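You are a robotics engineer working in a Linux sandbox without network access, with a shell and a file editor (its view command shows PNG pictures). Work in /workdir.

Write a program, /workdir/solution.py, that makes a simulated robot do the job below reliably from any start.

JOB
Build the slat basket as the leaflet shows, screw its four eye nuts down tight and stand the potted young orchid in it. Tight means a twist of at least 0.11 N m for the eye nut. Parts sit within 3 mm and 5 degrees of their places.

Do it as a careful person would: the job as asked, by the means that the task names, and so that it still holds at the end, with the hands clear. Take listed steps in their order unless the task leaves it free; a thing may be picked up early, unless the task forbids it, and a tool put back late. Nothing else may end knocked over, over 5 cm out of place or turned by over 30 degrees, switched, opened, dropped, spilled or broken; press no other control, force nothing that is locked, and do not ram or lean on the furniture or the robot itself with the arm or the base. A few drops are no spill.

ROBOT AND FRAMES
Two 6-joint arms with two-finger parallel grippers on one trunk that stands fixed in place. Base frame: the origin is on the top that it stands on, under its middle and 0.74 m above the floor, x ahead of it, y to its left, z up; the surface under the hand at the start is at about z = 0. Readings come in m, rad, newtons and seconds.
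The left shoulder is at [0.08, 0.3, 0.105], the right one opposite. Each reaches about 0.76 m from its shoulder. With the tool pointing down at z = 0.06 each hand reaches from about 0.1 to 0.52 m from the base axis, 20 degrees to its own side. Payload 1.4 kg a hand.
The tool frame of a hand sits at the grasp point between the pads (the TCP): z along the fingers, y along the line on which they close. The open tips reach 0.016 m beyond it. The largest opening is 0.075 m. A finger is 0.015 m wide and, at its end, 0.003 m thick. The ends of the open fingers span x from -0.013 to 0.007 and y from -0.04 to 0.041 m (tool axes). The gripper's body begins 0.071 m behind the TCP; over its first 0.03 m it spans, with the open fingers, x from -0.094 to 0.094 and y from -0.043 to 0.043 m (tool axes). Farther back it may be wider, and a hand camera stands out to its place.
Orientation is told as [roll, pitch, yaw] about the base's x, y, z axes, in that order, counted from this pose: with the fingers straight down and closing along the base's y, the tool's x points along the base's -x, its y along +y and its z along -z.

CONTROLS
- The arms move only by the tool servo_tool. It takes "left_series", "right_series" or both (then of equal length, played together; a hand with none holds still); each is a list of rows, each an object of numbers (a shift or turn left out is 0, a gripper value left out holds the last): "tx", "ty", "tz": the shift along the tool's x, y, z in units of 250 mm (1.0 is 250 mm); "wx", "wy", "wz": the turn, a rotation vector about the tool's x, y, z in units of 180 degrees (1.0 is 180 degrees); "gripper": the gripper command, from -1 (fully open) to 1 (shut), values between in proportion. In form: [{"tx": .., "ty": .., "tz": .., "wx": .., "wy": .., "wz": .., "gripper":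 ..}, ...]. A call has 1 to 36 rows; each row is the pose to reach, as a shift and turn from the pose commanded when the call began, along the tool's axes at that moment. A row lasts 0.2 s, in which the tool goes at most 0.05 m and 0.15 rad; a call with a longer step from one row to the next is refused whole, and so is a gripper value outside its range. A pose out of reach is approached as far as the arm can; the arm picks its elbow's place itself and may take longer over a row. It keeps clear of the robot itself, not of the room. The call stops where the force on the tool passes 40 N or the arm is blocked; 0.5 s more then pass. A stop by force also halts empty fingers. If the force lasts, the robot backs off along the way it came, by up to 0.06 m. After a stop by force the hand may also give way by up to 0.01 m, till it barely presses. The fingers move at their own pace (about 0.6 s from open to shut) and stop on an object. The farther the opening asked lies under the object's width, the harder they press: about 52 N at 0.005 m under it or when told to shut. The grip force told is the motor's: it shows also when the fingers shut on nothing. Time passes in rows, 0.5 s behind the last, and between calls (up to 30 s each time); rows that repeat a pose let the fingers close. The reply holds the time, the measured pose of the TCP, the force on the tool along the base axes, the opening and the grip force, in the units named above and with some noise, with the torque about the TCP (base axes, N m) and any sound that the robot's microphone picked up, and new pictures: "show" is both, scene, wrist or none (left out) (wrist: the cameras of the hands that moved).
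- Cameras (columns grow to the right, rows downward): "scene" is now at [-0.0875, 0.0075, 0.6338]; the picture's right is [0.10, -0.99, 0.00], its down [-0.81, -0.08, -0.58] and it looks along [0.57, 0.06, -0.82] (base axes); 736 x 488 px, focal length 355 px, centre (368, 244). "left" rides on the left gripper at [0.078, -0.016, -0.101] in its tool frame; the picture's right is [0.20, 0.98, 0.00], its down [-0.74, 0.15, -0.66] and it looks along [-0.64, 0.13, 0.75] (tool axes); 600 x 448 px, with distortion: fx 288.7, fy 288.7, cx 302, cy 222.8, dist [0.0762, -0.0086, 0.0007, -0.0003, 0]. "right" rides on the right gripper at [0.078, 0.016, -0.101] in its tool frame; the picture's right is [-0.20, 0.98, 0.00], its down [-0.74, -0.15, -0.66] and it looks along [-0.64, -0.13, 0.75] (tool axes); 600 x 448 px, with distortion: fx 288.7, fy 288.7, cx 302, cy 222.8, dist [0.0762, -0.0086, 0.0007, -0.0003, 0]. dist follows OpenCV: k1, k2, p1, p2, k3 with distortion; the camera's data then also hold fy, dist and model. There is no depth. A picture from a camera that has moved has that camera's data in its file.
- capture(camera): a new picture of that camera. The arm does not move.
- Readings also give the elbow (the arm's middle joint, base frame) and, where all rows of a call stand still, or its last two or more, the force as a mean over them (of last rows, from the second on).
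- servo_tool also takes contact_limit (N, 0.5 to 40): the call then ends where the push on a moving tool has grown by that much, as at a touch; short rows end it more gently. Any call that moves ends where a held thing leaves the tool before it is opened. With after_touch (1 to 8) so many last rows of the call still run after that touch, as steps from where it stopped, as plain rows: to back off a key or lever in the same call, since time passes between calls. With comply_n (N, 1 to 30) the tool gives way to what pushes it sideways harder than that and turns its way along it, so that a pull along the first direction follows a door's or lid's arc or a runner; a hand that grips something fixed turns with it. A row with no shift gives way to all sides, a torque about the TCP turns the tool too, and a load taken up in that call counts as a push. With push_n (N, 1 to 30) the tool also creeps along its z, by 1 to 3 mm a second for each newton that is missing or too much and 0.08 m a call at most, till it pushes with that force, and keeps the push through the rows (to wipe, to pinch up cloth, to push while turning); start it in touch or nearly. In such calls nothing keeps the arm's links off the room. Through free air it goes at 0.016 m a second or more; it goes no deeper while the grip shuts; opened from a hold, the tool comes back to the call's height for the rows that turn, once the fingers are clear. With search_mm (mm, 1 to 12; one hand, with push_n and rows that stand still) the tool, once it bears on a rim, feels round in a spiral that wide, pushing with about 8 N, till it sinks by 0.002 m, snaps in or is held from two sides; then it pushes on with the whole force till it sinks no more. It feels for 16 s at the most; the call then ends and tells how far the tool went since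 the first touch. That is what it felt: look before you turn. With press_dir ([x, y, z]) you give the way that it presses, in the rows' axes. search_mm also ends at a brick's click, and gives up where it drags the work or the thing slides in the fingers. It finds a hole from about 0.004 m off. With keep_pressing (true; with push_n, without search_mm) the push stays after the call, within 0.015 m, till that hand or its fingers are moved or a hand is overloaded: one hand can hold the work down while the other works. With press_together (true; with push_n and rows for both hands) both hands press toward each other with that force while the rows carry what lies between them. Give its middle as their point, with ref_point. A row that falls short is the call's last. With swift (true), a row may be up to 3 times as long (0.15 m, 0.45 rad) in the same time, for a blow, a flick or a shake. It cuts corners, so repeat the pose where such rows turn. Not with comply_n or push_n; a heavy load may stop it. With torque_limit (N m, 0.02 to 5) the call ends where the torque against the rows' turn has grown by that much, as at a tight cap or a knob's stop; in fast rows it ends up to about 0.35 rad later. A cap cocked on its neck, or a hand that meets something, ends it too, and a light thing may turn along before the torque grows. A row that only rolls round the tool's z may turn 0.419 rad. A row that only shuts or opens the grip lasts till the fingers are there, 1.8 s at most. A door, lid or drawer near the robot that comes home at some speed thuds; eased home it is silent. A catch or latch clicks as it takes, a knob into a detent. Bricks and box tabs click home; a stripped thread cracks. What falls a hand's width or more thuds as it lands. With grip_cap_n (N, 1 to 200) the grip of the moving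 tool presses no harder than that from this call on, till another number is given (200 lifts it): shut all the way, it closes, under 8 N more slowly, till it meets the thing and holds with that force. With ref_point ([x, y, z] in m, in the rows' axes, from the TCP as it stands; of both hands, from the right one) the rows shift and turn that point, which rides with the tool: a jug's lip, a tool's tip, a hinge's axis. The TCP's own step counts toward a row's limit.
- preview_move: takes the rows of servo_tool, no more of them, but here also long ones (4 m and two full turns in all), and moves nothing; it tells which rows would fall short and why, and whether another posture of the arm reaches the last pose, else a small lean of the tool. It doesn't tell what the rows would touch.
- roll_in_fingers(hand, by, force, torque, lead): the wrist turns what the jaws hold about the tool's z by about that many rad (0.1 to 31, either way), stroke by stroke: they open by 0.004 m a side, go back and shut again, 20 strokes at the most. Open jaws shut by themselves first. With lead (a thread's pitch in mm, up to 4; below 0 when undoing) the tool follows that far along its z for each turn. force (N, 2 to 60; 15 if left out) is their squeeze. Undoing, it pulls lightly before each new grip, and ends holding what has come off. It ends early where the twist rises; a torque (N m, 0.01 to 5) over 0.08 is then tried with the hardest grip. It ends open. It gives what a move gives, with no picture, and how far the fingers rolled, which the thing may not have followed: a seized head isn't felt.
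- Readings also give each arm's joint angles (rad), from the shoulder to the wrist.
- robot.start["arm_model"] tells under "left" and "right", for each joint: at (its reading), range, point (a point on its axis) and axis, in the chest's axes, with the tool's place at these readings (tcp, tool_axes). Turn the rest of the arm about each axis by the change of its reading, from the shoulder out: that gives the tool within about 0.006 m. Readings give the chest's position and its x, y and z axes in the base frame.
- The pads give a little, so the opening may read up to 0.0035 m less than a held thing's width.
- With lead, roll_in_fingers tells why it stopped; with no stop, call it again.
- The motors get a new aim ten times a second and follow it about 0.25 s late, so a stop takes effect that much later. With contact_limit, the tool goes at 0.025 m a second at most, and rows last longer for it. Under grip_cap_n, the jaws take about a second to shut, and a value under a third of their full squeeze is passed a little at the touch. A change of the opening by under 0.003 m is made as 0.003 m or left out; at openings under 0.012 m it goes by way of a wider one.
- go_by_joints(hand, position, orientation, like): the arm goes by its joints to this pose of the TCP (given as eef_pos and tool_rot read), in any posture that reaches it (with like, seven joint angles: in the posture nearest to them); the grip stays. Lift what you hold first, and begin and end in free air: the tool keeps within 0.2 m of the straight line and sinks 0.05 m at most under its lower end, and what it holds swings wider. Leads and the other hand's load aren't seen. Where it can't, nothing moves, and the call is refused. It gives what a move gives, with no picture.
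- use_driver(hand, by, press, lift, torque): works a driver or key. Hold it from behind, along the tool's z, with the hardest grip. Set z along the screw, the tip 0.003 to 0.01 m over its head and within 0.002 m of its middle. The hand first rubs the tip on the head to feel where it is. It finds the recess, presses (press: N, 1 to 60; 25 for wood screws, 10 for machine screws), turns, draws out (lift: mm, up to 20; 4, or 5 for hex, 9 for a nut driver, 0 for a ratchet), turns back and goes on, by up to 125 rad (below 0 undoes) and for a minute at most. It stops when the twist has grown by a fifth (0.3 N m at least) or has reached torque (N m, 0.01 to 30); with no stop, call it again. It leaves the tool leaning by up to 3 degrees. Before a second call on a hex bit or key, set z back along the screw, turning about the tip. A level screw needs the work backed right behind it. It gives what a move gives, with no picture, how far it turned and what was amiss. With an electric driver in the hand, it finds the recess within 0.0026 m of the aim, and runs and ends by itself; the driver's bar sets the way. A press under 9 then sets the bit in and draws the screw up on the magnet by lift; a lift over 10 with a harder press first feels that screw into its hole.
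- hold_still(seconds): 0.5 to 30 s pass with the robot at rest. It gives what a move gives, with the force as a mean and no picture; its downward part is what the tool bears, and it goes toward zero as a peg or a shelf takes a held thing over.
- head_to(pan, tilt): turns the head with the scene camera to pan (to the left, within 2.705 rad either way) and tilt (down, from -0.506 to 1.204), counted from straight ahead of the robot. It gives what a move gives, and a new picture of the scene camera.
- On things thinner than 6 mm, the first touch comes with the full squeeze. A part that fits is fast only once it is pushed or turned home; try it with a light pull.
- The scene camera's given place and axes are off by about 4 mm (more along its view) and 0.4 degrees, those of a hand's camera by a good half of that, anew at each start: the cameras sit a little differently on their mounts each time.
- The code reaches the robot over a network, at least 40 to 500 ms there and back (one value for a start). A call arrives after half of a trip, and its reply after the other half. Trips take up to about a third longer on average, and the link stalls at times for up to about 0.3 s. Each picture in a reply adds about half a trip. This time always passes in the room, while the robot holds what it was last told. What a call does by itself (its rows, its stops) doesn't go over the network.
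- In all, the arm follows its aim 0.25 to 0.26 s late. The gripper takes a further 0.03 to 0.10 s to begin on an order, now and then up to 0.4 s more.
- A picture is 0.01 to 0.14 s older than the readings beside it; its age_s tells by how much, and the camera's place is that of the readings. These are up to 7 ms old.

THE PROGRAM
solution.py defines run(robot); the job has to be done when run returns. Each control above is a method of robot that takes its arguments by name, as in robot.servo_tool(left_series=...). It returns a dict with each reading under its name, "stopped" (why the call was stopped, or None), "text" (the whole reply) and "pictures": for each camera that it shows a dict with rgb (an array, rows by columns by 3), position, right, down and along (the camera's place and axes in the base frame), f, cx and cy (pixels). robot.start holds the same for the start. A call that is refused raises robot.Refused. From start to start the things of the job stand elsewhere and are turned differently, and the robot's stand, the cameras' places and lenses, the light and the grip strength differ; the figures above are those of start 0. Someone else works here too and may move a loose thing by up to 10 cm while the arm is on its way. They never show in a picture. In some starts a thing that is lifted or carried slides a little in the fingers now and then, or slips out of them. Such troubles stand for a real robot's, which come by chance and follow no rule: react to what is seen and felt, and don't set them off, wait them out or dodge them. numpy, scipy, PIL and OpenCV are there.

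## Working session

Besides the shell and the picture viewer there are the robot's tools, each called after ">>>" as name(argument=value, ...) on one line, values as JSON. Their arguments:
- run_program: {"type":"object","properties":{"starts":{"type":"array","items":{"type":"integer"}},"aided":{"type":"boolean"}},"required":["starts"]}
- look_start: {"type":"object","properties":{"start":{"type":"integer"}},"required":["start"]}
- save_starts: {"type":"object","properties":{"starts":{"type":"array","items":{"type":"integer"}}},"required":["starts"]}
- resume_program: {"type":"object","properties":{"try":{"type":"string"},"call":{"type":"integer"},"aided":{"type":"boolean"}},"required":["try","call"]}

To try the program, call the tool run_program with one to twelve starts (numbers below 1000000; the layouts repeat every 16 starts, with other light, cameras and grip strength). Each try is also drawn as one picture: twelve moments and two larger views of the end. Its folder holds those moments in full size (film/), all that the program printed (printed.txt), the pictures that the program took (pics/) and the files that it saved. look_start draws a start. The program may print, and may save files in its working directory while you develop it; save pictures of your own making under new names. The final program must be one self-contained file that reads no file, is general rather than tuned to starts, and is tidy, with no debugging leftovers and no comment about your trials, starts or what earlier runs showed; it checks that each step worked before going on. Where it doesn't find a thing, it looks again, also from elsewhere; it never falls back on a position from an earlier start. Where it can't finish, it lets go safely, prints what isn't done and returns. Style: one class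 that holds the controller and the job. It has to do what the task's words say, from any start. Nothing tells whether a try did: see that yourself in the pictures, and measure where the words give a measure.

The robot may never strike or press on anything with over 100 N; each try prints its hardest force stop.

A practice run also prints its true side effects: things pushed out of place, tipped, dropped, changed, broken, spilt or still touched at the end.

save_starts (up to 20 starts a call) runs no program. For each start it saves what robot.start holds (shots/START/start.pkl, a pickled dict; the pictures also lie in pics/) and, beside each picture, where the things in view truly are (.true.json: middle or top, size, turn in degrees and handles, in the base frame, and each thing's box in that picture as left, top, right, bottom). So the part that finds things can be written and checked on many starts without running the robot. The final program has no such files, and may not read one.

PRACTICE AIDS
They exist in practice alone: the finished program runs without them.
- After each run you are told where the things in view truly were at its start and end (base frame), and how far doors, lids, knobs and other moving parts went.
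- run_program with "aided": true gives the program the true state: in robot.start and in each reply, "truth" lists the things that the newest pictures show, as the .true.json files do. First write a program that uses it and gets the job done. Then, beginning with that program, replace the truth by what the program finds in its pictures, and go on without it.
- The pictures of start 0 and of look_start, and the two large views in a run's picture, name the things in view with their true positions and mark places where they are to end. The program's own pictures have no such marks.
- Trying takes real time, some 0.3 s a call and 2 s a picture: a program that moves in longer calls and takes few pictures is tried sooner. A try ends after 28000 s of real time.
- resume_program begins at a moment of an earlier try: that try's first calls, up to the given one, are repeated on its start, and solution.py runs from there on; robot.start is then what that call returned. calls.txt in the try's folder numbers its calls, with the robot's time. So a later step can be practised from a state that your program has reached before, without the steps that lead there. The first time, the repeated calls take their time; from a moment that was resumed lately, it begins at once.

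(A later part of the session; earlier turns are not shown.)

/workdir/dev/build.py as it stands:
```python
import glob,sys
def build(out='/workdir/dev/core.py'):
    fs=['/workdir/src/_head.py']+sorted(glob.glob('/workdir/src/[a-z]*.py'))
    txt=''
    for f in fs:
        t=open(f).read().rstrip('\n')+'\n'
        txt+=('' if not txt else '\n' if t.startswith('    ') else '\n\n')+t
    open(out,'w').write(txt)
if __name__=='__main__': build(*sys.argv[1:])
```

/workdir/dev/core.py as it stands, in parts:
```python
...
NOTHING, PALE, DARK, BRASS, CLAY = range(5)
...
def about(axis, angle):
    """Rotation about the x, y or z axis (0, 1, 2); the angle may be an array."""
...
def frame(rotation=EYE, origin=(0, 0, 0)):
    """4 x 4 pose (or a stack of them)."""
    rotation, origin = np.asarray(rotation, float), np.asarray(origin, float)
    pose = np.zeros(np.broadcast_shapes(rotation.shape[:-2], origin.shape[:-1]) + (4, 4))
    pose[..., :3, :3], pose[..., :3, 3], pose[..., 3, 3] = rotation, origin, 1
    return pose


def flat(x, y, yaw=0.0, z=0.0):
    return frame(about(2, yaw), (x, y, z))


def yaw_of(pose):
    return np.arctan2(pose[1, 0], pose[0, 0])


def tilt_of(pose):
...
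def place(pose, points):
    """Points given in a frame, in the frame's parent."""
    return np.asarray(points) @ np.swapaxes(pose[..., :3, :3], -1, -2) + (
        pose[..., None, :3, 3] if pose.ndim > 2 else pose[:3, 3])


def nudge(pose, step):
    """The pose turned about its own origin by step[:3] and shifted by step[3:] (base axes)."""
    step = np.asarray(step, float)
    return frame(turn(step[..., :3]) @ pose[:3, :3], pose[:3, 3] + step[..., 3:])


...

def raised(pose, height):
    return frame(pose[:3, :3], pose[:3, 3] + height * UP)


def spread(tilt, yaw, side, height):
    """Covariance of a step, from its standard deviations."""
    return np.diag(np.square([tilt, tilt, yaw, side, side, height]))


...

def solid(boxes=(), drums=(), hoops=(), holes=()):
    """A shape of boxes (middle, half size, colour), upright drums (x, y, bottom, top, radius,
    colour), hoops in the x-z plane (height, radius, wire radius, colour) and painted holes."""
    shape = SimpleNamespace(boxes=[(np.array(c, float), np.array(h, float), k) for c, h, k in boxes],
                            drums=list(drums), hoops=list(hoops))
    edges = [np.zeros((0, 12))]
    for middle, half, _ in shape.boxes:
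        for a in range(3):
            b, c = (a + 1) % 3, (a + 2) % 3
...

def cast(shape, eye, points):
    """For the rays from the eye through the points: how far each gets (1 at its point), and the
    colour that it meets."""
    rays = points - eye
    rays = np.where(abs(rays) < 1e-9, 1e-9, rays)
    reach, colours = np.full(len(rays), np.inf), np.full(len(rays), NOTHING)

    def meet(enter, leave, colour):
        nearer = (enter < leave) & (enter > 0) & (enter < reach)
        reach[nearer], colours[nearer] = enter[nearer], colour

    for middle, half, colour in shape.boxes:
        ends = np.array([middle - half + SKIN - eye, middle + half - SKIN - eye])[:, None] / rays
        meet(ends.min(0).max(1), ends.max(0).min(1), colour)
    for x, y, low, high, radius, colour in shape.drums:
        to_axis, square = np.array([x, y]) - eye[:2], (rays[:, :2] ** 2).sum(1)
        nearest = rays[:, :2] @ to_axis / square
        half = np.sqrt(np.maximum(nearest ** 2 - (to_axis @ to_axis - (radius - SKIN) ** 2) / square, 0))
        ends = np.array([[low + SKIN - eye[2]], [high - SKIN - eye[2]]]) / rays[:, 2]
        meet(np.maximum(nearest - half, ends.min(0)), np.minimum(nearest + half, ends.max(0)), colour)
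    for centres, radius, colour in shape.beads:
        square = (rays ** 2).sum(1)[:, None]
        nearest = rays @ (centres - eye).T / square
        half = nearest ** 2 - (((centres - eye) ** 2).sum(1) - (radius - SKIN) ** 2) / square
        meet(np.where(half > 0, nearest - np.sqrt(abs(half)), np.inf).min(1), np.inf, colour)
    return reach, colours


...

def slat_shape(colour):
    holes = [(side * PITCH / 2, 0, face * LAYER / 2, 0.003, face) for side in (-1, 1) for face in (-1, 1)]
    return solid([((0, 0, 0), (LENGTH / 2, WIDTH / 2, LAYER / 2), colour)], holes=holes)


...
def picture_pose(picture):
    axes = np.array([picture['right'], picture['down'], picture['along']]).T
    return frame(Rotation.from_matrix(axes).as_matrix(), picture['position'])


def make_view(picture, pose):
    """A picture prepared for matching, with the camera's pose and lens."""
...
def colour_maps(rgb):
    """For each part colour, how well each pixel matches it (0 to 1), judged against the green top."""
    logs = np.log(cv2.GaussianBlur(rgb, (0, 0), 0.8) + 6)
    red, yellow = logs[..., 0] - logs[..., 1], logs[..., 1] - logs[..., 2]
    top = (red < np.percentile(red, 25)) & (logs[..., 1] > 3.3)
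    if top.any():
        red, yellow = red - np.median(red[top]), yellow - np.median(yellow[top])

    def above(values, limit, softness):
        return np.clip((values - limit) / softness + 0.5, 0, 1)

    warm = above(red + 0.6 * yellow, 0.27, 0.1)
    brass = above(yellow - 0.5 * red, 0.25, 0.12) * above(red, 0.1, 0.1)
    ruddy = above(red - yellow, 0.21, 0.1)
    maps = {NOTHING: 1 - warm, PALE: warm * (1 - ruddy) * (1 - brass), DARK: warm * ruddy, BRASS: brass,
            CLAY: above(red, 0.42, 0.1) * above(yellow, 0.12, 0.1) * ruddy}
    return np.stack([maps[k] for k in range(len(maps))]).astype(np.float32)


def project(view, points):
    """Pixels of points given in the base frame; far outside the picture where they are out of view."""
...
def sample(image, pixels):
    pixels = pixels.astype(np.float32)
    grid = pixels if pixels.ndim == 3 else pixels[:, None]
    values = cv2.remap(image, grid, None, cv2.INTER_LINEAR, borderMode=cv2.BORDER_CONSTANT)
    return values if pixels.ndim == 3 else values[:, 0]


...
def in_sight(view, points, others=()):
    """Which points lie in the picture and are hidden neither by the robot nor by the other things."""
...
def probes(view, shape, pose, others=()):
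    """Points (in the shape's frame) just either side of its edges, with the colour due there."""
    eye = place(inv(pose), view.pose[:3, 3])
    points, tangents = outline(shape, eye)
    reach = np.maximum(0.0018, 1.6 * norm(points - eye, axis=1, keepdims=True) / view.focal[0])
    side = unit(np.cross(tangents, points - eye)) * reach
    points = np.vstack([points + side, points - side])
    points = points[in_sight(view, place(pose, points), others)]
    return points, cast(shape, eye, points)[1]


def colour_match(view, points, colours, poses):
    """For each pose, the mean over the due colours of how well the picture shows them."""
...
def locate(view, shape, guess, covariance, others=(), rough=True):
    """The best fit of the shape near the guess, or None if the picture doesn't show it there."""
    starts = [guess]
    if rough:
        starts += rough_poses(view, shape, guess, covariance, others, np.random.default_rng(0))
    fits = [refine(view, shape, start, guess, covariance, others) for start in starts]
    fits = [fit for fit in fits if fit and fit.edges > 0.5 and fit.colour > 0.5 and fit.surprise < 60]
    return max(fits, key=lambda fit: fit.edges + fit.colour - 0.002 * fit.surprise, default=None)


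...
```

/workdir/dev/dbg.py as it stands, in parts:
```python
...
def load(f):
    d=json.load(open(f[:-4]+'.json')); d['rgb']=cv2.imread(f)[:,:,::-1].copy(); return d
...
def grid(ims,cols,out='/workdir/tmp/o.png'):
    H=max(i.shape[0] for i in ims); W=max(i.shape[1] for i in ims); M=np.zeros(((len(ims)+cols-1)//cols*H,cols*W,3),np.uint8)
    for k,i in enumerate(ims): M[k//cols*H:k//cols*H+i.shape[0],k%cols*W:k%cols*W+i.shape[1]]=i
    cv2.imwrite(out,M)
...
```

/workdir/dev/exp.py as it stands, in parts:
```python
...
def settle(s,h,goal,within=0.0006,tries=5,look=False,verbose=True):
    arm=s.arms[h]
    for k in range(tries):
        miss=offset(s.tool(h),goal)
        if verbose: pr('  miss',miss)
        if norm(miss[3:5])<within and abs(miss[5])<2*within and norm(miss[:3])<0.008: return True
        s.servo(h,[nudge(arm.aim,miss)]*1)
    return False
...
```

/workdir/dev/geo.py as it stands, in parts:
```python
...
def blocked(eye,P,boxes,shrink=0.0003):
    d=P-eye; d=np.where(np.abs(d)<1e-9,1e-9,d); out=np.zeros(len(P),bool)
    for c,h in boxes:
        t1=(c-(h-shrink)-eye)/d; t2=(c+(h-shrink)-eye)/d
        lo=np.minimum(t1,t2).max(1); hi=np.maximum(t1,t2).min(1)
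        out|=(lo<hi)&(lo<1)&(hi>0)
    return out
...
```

View /workdir/tmp/o.png

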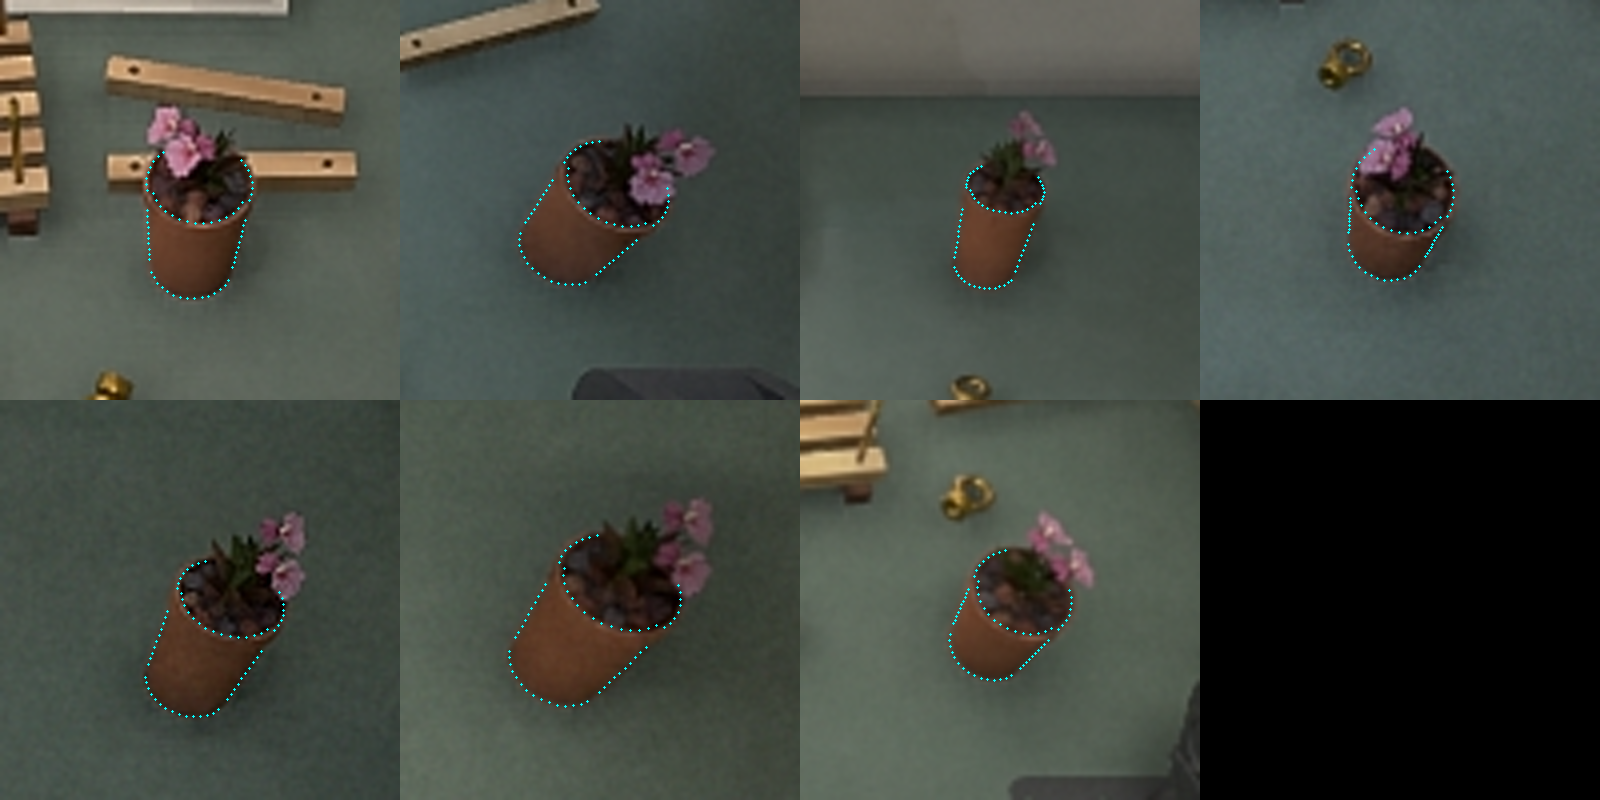

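```bash
cd /workdir
cp dev/core.py dev/core_old.py; mkdir -p old_src; cp src/* old_src/
cat > src/_head.py <<'E'
"""Build the slat basket, screw its eye nuts down and stand the orchid in it."""
import itertools
from types import SimpleNamespace

import cv2
import numpy as np
from numpy.linalg import inv, norm
from scipy.optimize import least_squares
from scipy.spatial.transform import Rotation

# The kit, in metres.
LENGTH, WIDTH, LAYER = 0.134, 0.016, 0.015
SPAN, ROD_TOP, FLOOR_TOP, STACK_TOP = 0.104, 0.097, 0.03, 0.09
RODS = np.array([(-1, -1), (-1, 1), (1, 1), (1, -1)]) * SPAN / 2
COLLAR, COLLAR_HEIGHT, THREAD = 0.0173, 0.0083, 0.0008
EYE_HEIGHT, EYE_RADIUS, EYE_WIRE = 0.0226, 0.01055, 0.00245
POT_FOOT, POT_RIM, POT_HEIGHT, ORCHID_HEIGHT = 0.022, 0.0268, 0.0703, 0.12
NOTHING, PALE, DARK, BRASS, GREEN, ANY = range(6)

EYE = np.eye(3)
UP = EYE[2]
DOWN = np.diag([-1.0, 1.0, -1.0])  # the tool pointing down and closing along y
SKIN = 0.0002  # shapes hide what lies this far inside their surface
EDGE_NOISE = 0.6  # pixels

# Maps of the table top, seen from above.
CELL = 0.004
GRID = np.stack(np.meshgrid(np.arange(-0.3, 0.9, CELL), np.arange(-0.9, 0.9, CELL), [0.0], indexing='ij'), -1)[:, :, 0]

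# The hands, in the tool's frame: what they hide from their camera, and what they may bump with.
HANDS = ('left', 'right')
WIDEST, TIP = 0.075, 0.0165
FINGER = np.array([(0.006, 0, TIP), (0.006, 0.003, TIP), (-0.003, 0, TIP), (-0.003, 0.003, TIP),
                   (0.007, 0.006, -0.012), (-0.03, 0, -0.014), (0.007, 0.025, -0.05), (0.007, 0.025, -0.075),
                   (0.007, 0, -0.075), (-0.07, 0, -0.055), (-0.07, 0.025, -0.06), (-0.07, 0, -0.075)])
RAIL = np.array(list(itertools.product((-0.08, 0.007), (-0.05, 0.05), (-0.062, -0.1))))
FINGER_EDGES = np.vstack([np.linspace((-0.008, 0.002, TIP), (-0.096, 0.012, -0.0527), 7),
                          np.linspace((0.008, 0.002, TIP), (0.008, 0.02, -0.0527), 4)])
PALM = np.array([*itertools.product((-0.096, -0.045, 0.01), (-0.05, 0, 0.05), (-0.066,)),
                 *itertools.product((0.07, 0.1015), (-0.03, 0, 0.03), (-0.1085,)),
                 (0.04, 0, -0.1), (0.115, 0, -0.135), (-0.096, 0, -0.11), (-0.096, 0, -0.18), (0.01, 0, -0.18)])
PARKED = np.array([0, -0.5, 1.25, 0.9, 0, 0])

# How far an arm may be from its readings: joint zeros, sag, camera mount (standard deviations),
# and the play of its joints from one pose to the next.
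ERROR_SIZES = np.r_[[0.02] * 3, [0.04] * 3, [0.03] * 4, [0.004] * 3, [0.0016] * 3]
PLAY = np.array([0.0025, 0.001, 0.001, 0.002, 0.002, 0.002])


class Setback(Exception):
    """A step went wrong; the program looks round anew and tries again."""
E
python3 - <<'E'
s=open('src/a_geometry.py').read()
s=s.replace('PITCH','SPAN')
s=s.replace('''def flat(x, y, yaw=0.0, z=0.0):
    return frame(about(2, yaw), (x, y, z))
''','''def flat(x, y, yaw=0.0, z=0.0):
    """Level pose; the arguments may be arrays."""
    return frame(about(2, yaw), np.stack(np.broadcast_arrays(x, y, z), axis=-1))


def levelled(pose):
    return flat(*pose[:2, 3], yaw_of(pose), pose[2, 3])
''')
s=s.replace('''def raised(pose, height):
    return frame(pose[:3, :3], pose[:3, 3] + height * UP)
''','''def raised(pose, height):
    return flat(0, 0, 0, height) @ pose


def apart(first, second):
    """Distance along the table between two poses."""
    return norm(first[..., :2, 3] - second[..., :2, 3], axis=-1)
''')
a=s.index('def solid('); b=s.index('def cast(')
s=s[:a]+'''def solid(boxes=(), drums=(), hoops=(), circles=()):
    """A shape of boxes (middle, half size, colour), upright drums (x, y, bottom, top, radius, colour)
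    and hoops in the x-z plane (height, radius, wire radius, colour). Level circles (x, y, z, radius,
    facing up or down, with a wall or painted) mark its round edges."""
    shape = SimpleNamespace(boxes=[(np.array(c, float), np.array(h, float), k) for c, h, k in boxes],
                            drums=list(drums), beads=[], pieces=[])
    edges, wires = [np.zeros((0, 12))], [np.zeros((0, 7))]
    for middle, half, _ in shape.boxes:
        steps = [np.linspace(-size, size, 2 + int(size / 0.015)) for size in half]
        shape.pieces.append(middle + list(itertools.product(*steps)))
        for a in range(3):
            b, c = (a + 1) % 3, (a + 2) % 3
            along = np.linspace(-1, 1, max(3, round(half[a] / 0.003))) * (half[a] - 0.003)
            for first, second in itertools.product((EYE[b], -EYE[b]), (EYE[c], -EYE[c])):
                points = middle + (first + second) * half + along[:, None] * EYE[a]
                edges.append(np.c_[points, np.tile(np.r_[EYE[a], first, second], (len(along), 1))])
    for x, y, z, radius, face, wall in circles:
        ring = about(2, np.linspace(0, 2 * np.pi, 12 + int(radius / 0.0006), endpoint=False))
        edges.append(np.c_[[x, y, z] + radius * ring[:, :, 0], ring[:, :, 1],
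                           np.tile(face * UP, (len(ring), 1)), ring[:, :, 0] * wall])
    octagon = about(2, np.arange(8) * np.pi / 4)[:, :, 0]
    for x, y, low, high, radius, colour in drums:
        shape.pieces.append(np.vstack([[x, y, z] + radius * octagon for z in (low, high)]))
        if colour != ANY:
            heights = np.linspace(low + 0.001, high - 0.001, max(4, round((high - low) / 0.003)))
            wires.append([[x, y, z, 0, 0, 1, radius] for z in heights])
    for height, radius, wire, colour in hoops:
        ring = about(1, np.linspace(0, 2 * np.pi, 40, endpoint=False))
        centres = height * UP + radius * ring[:, :, 0]
        wires.append(np.c_[centres, ring[:, :, 2], np.full(len(ring), wire)])
        shape.beads.append((centres, wire, colour))
        shape.pieces.append(np.vstack([(centres + wire * (ring[:, :, 0] + side * EYE[1]))[::5] for side in (-1, 1)]))
    shape.edges, shape.wires = np.vstack(edges), np.vstack(wires)
    return shape


'''+s[b:]
a=s.index('def slat_shape(')
s=s[:a].rstrip('\n')+'\n'
open('src/a_geometry.py','w').write(s)
E
cat > src/a_kit.py <<'E'
# ---------------------------------------------------------------- the kit

def slat_shape(colour):
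    holes = [(side * SPAN / 2, 0, face * LAYER / 2, 0.003, face, 0) for side in (-1, 1) for face in (-1, 1)]
    return solid([((0, 0, 0), (LENGTH / 2, WIDTH / 2, LAYER / 2), colour)], circles=holes)


def layer_colour(layer):
    return PALE if layer % 2 else DARK


def seat_pose(layer, side):
    """Where a slat belongs, in the floor's frame; layer 0 lies on the floor's boards."""
    z = FLOOR_TOP + (layer + 0.5) * LAYER
    return flat(0, side * SPAN / 2, 0, z) if layer % 2 else flat(side * SPAN / 2, 0, np.pi / 2, z)


def basket_shape(seats=(), nuts=()):
    """The floor with its rods, with slats in the given seats and nuts on the given rods."""
    half = np.array([LENGTH, WIDTH, LAYER]) / 2
    boxes = [((0, i * SPAN / 4, FLOOR_TOP - LAYER / 2), half, PALE) for i in range(-2, 3)]
    for layer, side in [(-2, -1), (-2, 1), *seats]:
        boxes.append((seat_pose(layer, side)[:3, 3], half if layer % 2 else half[[1, 0, 2]], layer_colour(layer)))
    drums = [(x, y, FLOOR_TOP, ROD_TOP - 0.002, 0.0024, BRASS) for x, y in RODS]
    eye, top = EYE_RADIUS + EYE_WIRE, STACK_TOP + COLLAR_HEIGHT
    for x, y in RODS[list(nuts)]:
        drums += [(x, y, STACK_TOP, top, COLLAR / 2, BRASS), (x, y, top, STACK_TOP + EYE_HEIGHT + eye, eye, ANY)]
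    return solid(boxes, drums)


def nut_shape():
    return solid(drums=[(0, 0, 0, COLLAR_HEIGHT, COLLAR / 2, BRASS)], hoops=[(EYE_HEIGHT, EYE_RADIUS, EYE_WIRE, BRASS)],
                 circles=[(0, 0, 0, COLLAR / 2, -1, 1), (0, 0, COLLAR_HEIGHT, COLLAR / 2, 1, 1), (0, 0, 0, 0.0037, -1, 0)])


def pot_shape():
    """A tapered pot, in slices, with a plant of no particular look on top."""
    wall = [(0, 0, z, z + 0.01, POT_FOOT + 0.06 * (z + 0.005), DARK) for z in np.arange(6) * 0.01]
    top = [(0, 0, 0.06, POT_HEIGHT, POT_RIM - 0.0003, ANY), (0, 0, POT_HEIGHT, ORCHID_HEIGHT, 0.018, ANY)]
    return solid(drums=wall + top, circles=[(0, 0, 0, POT_FOOT + 0.0003, -1, 1), (0, 0, POT_HEIGHT, POT_RIM - 0.003, 1, 0)])


def grips(at, yaws, tilts, leans=(0,), pad=lambda tilt: (0, 0, TIP), corner=0.0):
    """Tool poses that put a point of the pads at a point of a thing, each with how awkward it is.
    A tilt (degrees) is about the closing line and lowers the camera; a lean is about the tool's x.
    With a corner, they keep the fingers' lowest corner at that point's height."""
    poses, costs = [], []
    for yaw, tilt, lean in itertools.product(np.radians(yaws), np.radians(tilts), np.radians(leans)):
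        rotation = about(2, yaw) @ about(1, -tilt) @ about(0, lean) @ DOWN
        lift = corner * (abs(np.sin(tilt)) + 2.5 * abs(np.sin(lean)))
        poses.append(frame(rotation, at + lift * UP - rotation @ pad(tilt)))
        costs.append(0.3 * abs(tilt) + 3 * abs(lean))
    return np.array(poses), np.array(costs)


def make_form(kind, shape, rest, grip_sets, **traits):
    """A way in which a part rests on the table. Its foot is the level frame under it; rest and
    grips are given in that frame. Of each set of grips only the first is fit for the next step."""
    poses, costs = (np.concatenate([grip_set[k] for grip_set in grip_sets]) for k in (0, 1))
    traits = {'release': rest[None], 'becomes': None, 'square': True, 'touch': False, 'middle': (0, 0, 0), **traits}
    return SimpleNamespace(kind=kind, shape=shape, rest=rest, grips=poses, costs=costs,
                           fit=np.arange(len(poses)) < len(grip_sets[0][0]), **traits)


def slat_forms(kind, colour):
    """A slat with its holes upright, and one on its side, which is let go tipped past its corner."""
    def across(tilts, leans):
        return grips((0, 0, 0.0025), (0, 180), tilts, leans, corner=0.008)

    traits = dict(colour=colour, opening=0.036, width=WIDTH, hovers=(0.035,), period=np.pi,
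                  play=(0.002, 0.03, 0.01, 0.003, 0.001, 0.002), patches=[(0, 0, LENGTH / 2, WIDTH / 2)], level=0.01)
    awkward = across((-25, 30, 42), (0, -8, 8, -15, 15))
    level = make_form(kind, slat_shape(colour), flat(0, 0, 0, LAYER / 2),
                      [across((0, 10, 20), (0, -8, 8, -15, 15)), awkward], **traits)
    tipped = frame(about(0, np.radians([35, 145])), (0, 0, 0.0115))
    on_side = make_form(kind, level.shape, frame(about(0, np.pi / 2), (0, 0, WIDTH / 2)),
                        [across((0, 10, 20), (0, -8, 8)), awkward], release=tipped, becomes=level, **traits)
    return [level, on_side]


def nut_forms():
    """A standing nut is gripped by the faces of its eye. A lying one is gripped by the edges of its
    eye with the hand tilted, so that it can be set down nearly upright and left to settle."""
    def by_edges(yaws, tilts, leans=(0,)):
        return grips((0, -0.0042, 0.005), yaws, tilts, leans, lambda tilt: (0.005 * np.clip(tilt / 0.6, -1, 1), 0, 0.0135))

    def by_faces(tilts):
        return grips(EYE_HEIGHT * UP, (0, 180), tilts, pad=lambda tilt: (0, 0, 0.007))

    traits = dict(colour=BRASS, middle=EYE_HEIGHT * UP, patches=[(0, 0, 0.009, 0.009)])
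    standing = make_form('nut', nut_shape(), np.eye(4), [by_faces((0,)), by_faces((-20, 20, 35))], opening=0.03,
                         width=2 * EYE_WIRE, hovers=(0.035,), period=np.pi, level=0.015,
                         play=(0.004, 0.02, 0.006, 0.0015, 0.0008, 0.0015), **traits)
    rest = frame(about(0, np.radians(103)), (0, 0, 0.006)) @ flat(0, 0, 0, -0.0183)
    tilted = [np.concatenate(both) for both in zip(by_edges((90,), (47,)), by_edges((-90,), (-33,)))]
    nearly = np.radians(17)
    lying = make_form('nut', standing.shape, rest, [tilted, by_edges((90, -90), (-20, 0, 15, 30), (0, -8, 8))],
                      opening=0.045, width=2 * (EYE_RADIUS + EYE_WIRE), hovers=(0.03,), period=2 * np.pi, level=0.007,
                      play=(0.02, 0.02, 0.02, 0.0015, 0.001, 0.0015), square=False, touch=True, becomes=standing,
                      release=frame(about(0, [nearly]), (0, 0, COLLAR / 2 * np.sin(nearly))), **traits)
    return [standing, lying]


def pot_forms():
    def by_rim(tilts):
        return grips((0, 0, 0.066), range(0, 360, 15), tilts, pad=lambda tilt: (-0.003, 0, 0.003))

    return [make_form('orchid', pot_shape(), np.eye(4), [by_rim((18, 28)), by_rim((-15, 0, 40))], colour=DARK,
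                      opening=WIDEST, width=2 * POT_RIM, hovers=(0.08, 0.03), period=0, square=False, level=0.03,
                      middle=(0, 0, 0.066), play=(0.015, 0.03, 0.001, 0.003, 0.001, 0.002),
                      patches=[(0, 0, 0.016, 0.016)])]


FORMS = {'dark slat': slat_forms('dark slat', DARK), 'pale slat': slat_forms('pale slat', PALE),
         'nut': nut_forms(), 'orchid': pot_forms()}
COUNTS = {'orchid': 1, 'dark slat': 4, 'pale slat': 4, 'nut': 4}
FLOOR = make_form('floor', basket_shape(), np.eye(4), [grips((0, 0, 0.019), (0, 180), (0, 10, 20, 30), (0, -6, 6), corner=0.008)],
                  colour=PALE, opening=0.022, width=WIDTH, hovers=(0.09, 0.022), period=np.pi, level=FLOOR_TOP,
                  middle=(0, 0, 0.0225), play=(0.01, 0.03, 0.005, 0.003, 0.001, 0.002),
                  patches=[(0, i * SPAN / 4, LENGTH / 2, WIDTH / 2) for i in range(-2, 3)])
E
python3 - <<'E'
s=open('/workdir/src/b_vision.py').read()
s=s.replace('''            CLAY: above(red, 0.42, 0.1) * above(yellow, 0.12, 0.1) * ruddy}''','''            GREEN: above(-abs(red + 0.02), -0.1, 0.04) * above(-abs(yellow), -0.2, 0.08)}''')
s=s.replace('''    return points, cast(shape, eye, points)[1]
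''','''    colours = cast(shape, eye, points)[1]
    return points[colours != ANY], colours[colours != ANY]
''')
s+='''

# ---------------------------------------------------------------- the table from above

def from_above(view, images, level, hidden):
    """Pictures laid out over the grid at a height, with a stand-in value where the view is blocked."""
    pixels = project(view, GRID + level * UP)
    seen = sample(view.open, pixels) > 0
    return [np.where(seen, sample(image, pixels), np.float32(hidden)) for image in images]


def cells(points):
    """Rows and columns of the grid under these points."""
    index = np.rint((points[..., :2] - GRID[0, 0, :2]) / CELL).astype(int)
    return np.clip(index[..., 0], 0, GRID.shape[0] - 1), np.clip(index[..., 1], 0, GRID.shape[1] - 1)


def disc(radius):
    return cv2.getStructuringElement(cv2.MORPH_ELLIPSE, (2 * round(radius / CELL) + 1,) * 2)


def distances(free):
    """How far each cell is from the nearest one that isn't free."""
    return CELL * cv2.distanceTransform(free.astype(np.uint8), cv2.DIST_L2, 5)


def stamp(heights, points):
    """Raise a height map to the top of a convex body."""
    mask = np.zeros(heights.shape, np.uint8)
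    cv2.fillConvexPoly(mask, cv2.convexHull(np.stack(cells(points)[::-1], axis=1).astype(np.int32)), 1)
    np.maximum(heights, mask * np.float32(points[:, 2].max()), out=heights)


def sightings(view, patches, colour, level, within, ground=0.0):
    """Feet, the likeliest first, at which the patches show in the colour and the colour ends round them."""
    inner, green = from_above(view, view.colours[[colour, GREEN]], level, 0.4)
    outer = green if ground == 0 and len(patches) == 1 else 1 - inner
    patches = np.array(patches)
    size = int((norm(abs(patches[:, :2]) + patches[:, 2:], axis=1).max() + 0.03) / CELL)
    around = CELL * np.stack(np.mgrid[-size:size + 1, -size:size + 1], axis=-1)
    yaws = np.arange(0, np.pi, np.pi / 36) if patches.max() > 0.03 else np.zeros(1)
    scores = []
    for yaw in yaws:
        gaps = (abs((around @ about(2, yaw)[:2, :2])[:, :, None] - patches[:, :2]) - patches[:, 2:]).max(3).min(2)
        core, rim = gaps < 0, (gaps > (0.012 if len(patches) == 1 else 0.002)) & (gaps < 0.024)
        scores.append(cv2.filter2D(inner, -1, core / core.sum()) + 0.6 * cv2.filter2D(outer, -1, rim / rim.sum()))
    best, which = np.max(scores, axis=0) * within, np.argmax(scores, axis=0)
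    rows, columns = np.nonzero((best == cv2.dilate(best, disc(0.024))) & (best > 0.75))
    order = np.argsort(-best[rows, columns])
    return [flat(*GRID[i, j, :2], yaws[which[i, j]], ground) for i, j in zip(rows[order], columns[order])]


def holes_show(view, pose):
    """How much darker than the wood beside them the places of a slat's upper holes are."""
    up = np.sign(pose[2, 2]) * LAYER / 2
    holes, beside = (place(pose, [(-x, 0, up), (x, 0, up)]) for x in (SPAN / 2, SPAN / 2 - 0.012))
    seen = in_sight(view, holes) & in_sight(view, beside)
    light = [sample(view.rgb.sum(2), project(view, points)) + 10 for points in (holes, beside)]
    return (1 - light[0] / light[1])[seen].max() if seen.any() else None


def merit(fit):
    return fit.edges + fit.colour


def identify(view, forms, foot, doubt, others=()):
    """Which of a part's forms the picture shows near this foot, and just where; or None."""
    starts = []
    for form in forms:
        if form.shape.boxes or not form.period:
            starts.append((form, foot @ form.rest))
            continue
        shifts = nudge(np.eye(4), [(0, 0, 0, x, y, 0) for x, y in itertools.product(np.arange(-3, 4) * 0.002, repeat=2)])
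        ranked = []
        for yaw in np.arange(0, form.period, np.pi / 12):
            pose = foot @ flat(0, 0, yaw) @ form.rest
            points, colours = probes(view, form.shape, pose, others)
            if len(points) > 20:
                scores = colour_match(view, points, colours, shifts @ pose)
                ranked.append((scores.max(), form, shifts[scores.argmax()] @ pose))
        starts += [entry[1:] for entry in sorted(ranked, key=lambda entry: -entry[0])[:3]]
    found = []
    for form, pose in starts:
        fit = locate(view, form.shape, pose, doubt + spread(0.002, 0.08, 0.003, 0.0005), others, rough=not form.shape.beads)
        if fit:
            found.append(SimpleNamespace(form=form, foot=levelled(fit.pose @ inv(form.rest)), merit=merit(fit)))
    return max(found, key=lambda thing: thing.merit, default=None)


def fixtures(view):
    """Heights of what else stands on the table, and of the walls: whatever isn't seen to be green
    top, as high as it could be for all that the view shows."""
    green = from_above(view, [view.colours[GREEN]], 0, 0)[0] > 0.5
    _, labels, stats, _ = cv2.connectedComponentsWithStats(cv2.erode(green.astype(np.uint8), disc(0.008)))
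    large = (labels > 0) & (stats[labels, cv2.CC_STAT_AREA] > 0.01 / CELL ** 2)
    if not large.any():
        raise Setback('the table top is not in view')
    room = np.zeros(green.shape, np.float32)
    stamp(room, np.vstack([GRID[large], GRID[large] - EYE[0]]) + UP)
    room = cv2.dilate(room, disc(0.008)) > 0
    taken = (from_above(view, [view.colours[GREEN]], 0, 1)[0] < 0.5) & room & (GRID[..., 0] > 0.1)
    taken = cv2.morphologyEx(taken.astype(np.uint8), cv2.MORPH_OPEN, disc(0.008)) > 0
    heights, standing = np.zeros(green.shape, np.float32), taken
    for level in np.arange(0.01, 0.3, 0.01):
        heights[standing] = level
        standing = standing & (from_above(view, [view.colours[GREEN]], level, 0)[0] < 0.5)
    return np.where(room, np.minimum(heights, 0.03 + 2.5 * distances(taken)), np.float32(1))
'''
s=s.replace("fit.edges + fit.colour - 0.002","merit(fit) - 0.002")
open('/workdir/src/b_vision.py','w').write(s)
E
python3 dev/build.py; cat > tmp/det.py <<'E'
import sys; sys.path.insert(0,'dev')
from exp import *
import glob
ims=[]
for n in map(int,sys.argv[1:]):
    d=glob.glob('runs/02[56]_start%d'%n)[0]; p=load(d+'/pics/003_scene.png'); v=make_view(p,picture_pose(p))
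    ims.append(cv2.resize(np.dstack([v.colours[BRASS]*255,v.colours[GREEN]*160+v.colours[PALE]*255,(v.colours[DARK]+v.colours[PALE])*255]).clip(0,255).astype(np.uint8),None,fx=.65,fy=.65,interpolation=cv2.INTER_AREA))
grid(ims,4)
E
python3 tmp/det.py $(seq 0 15)
```

```text
(no output)
```

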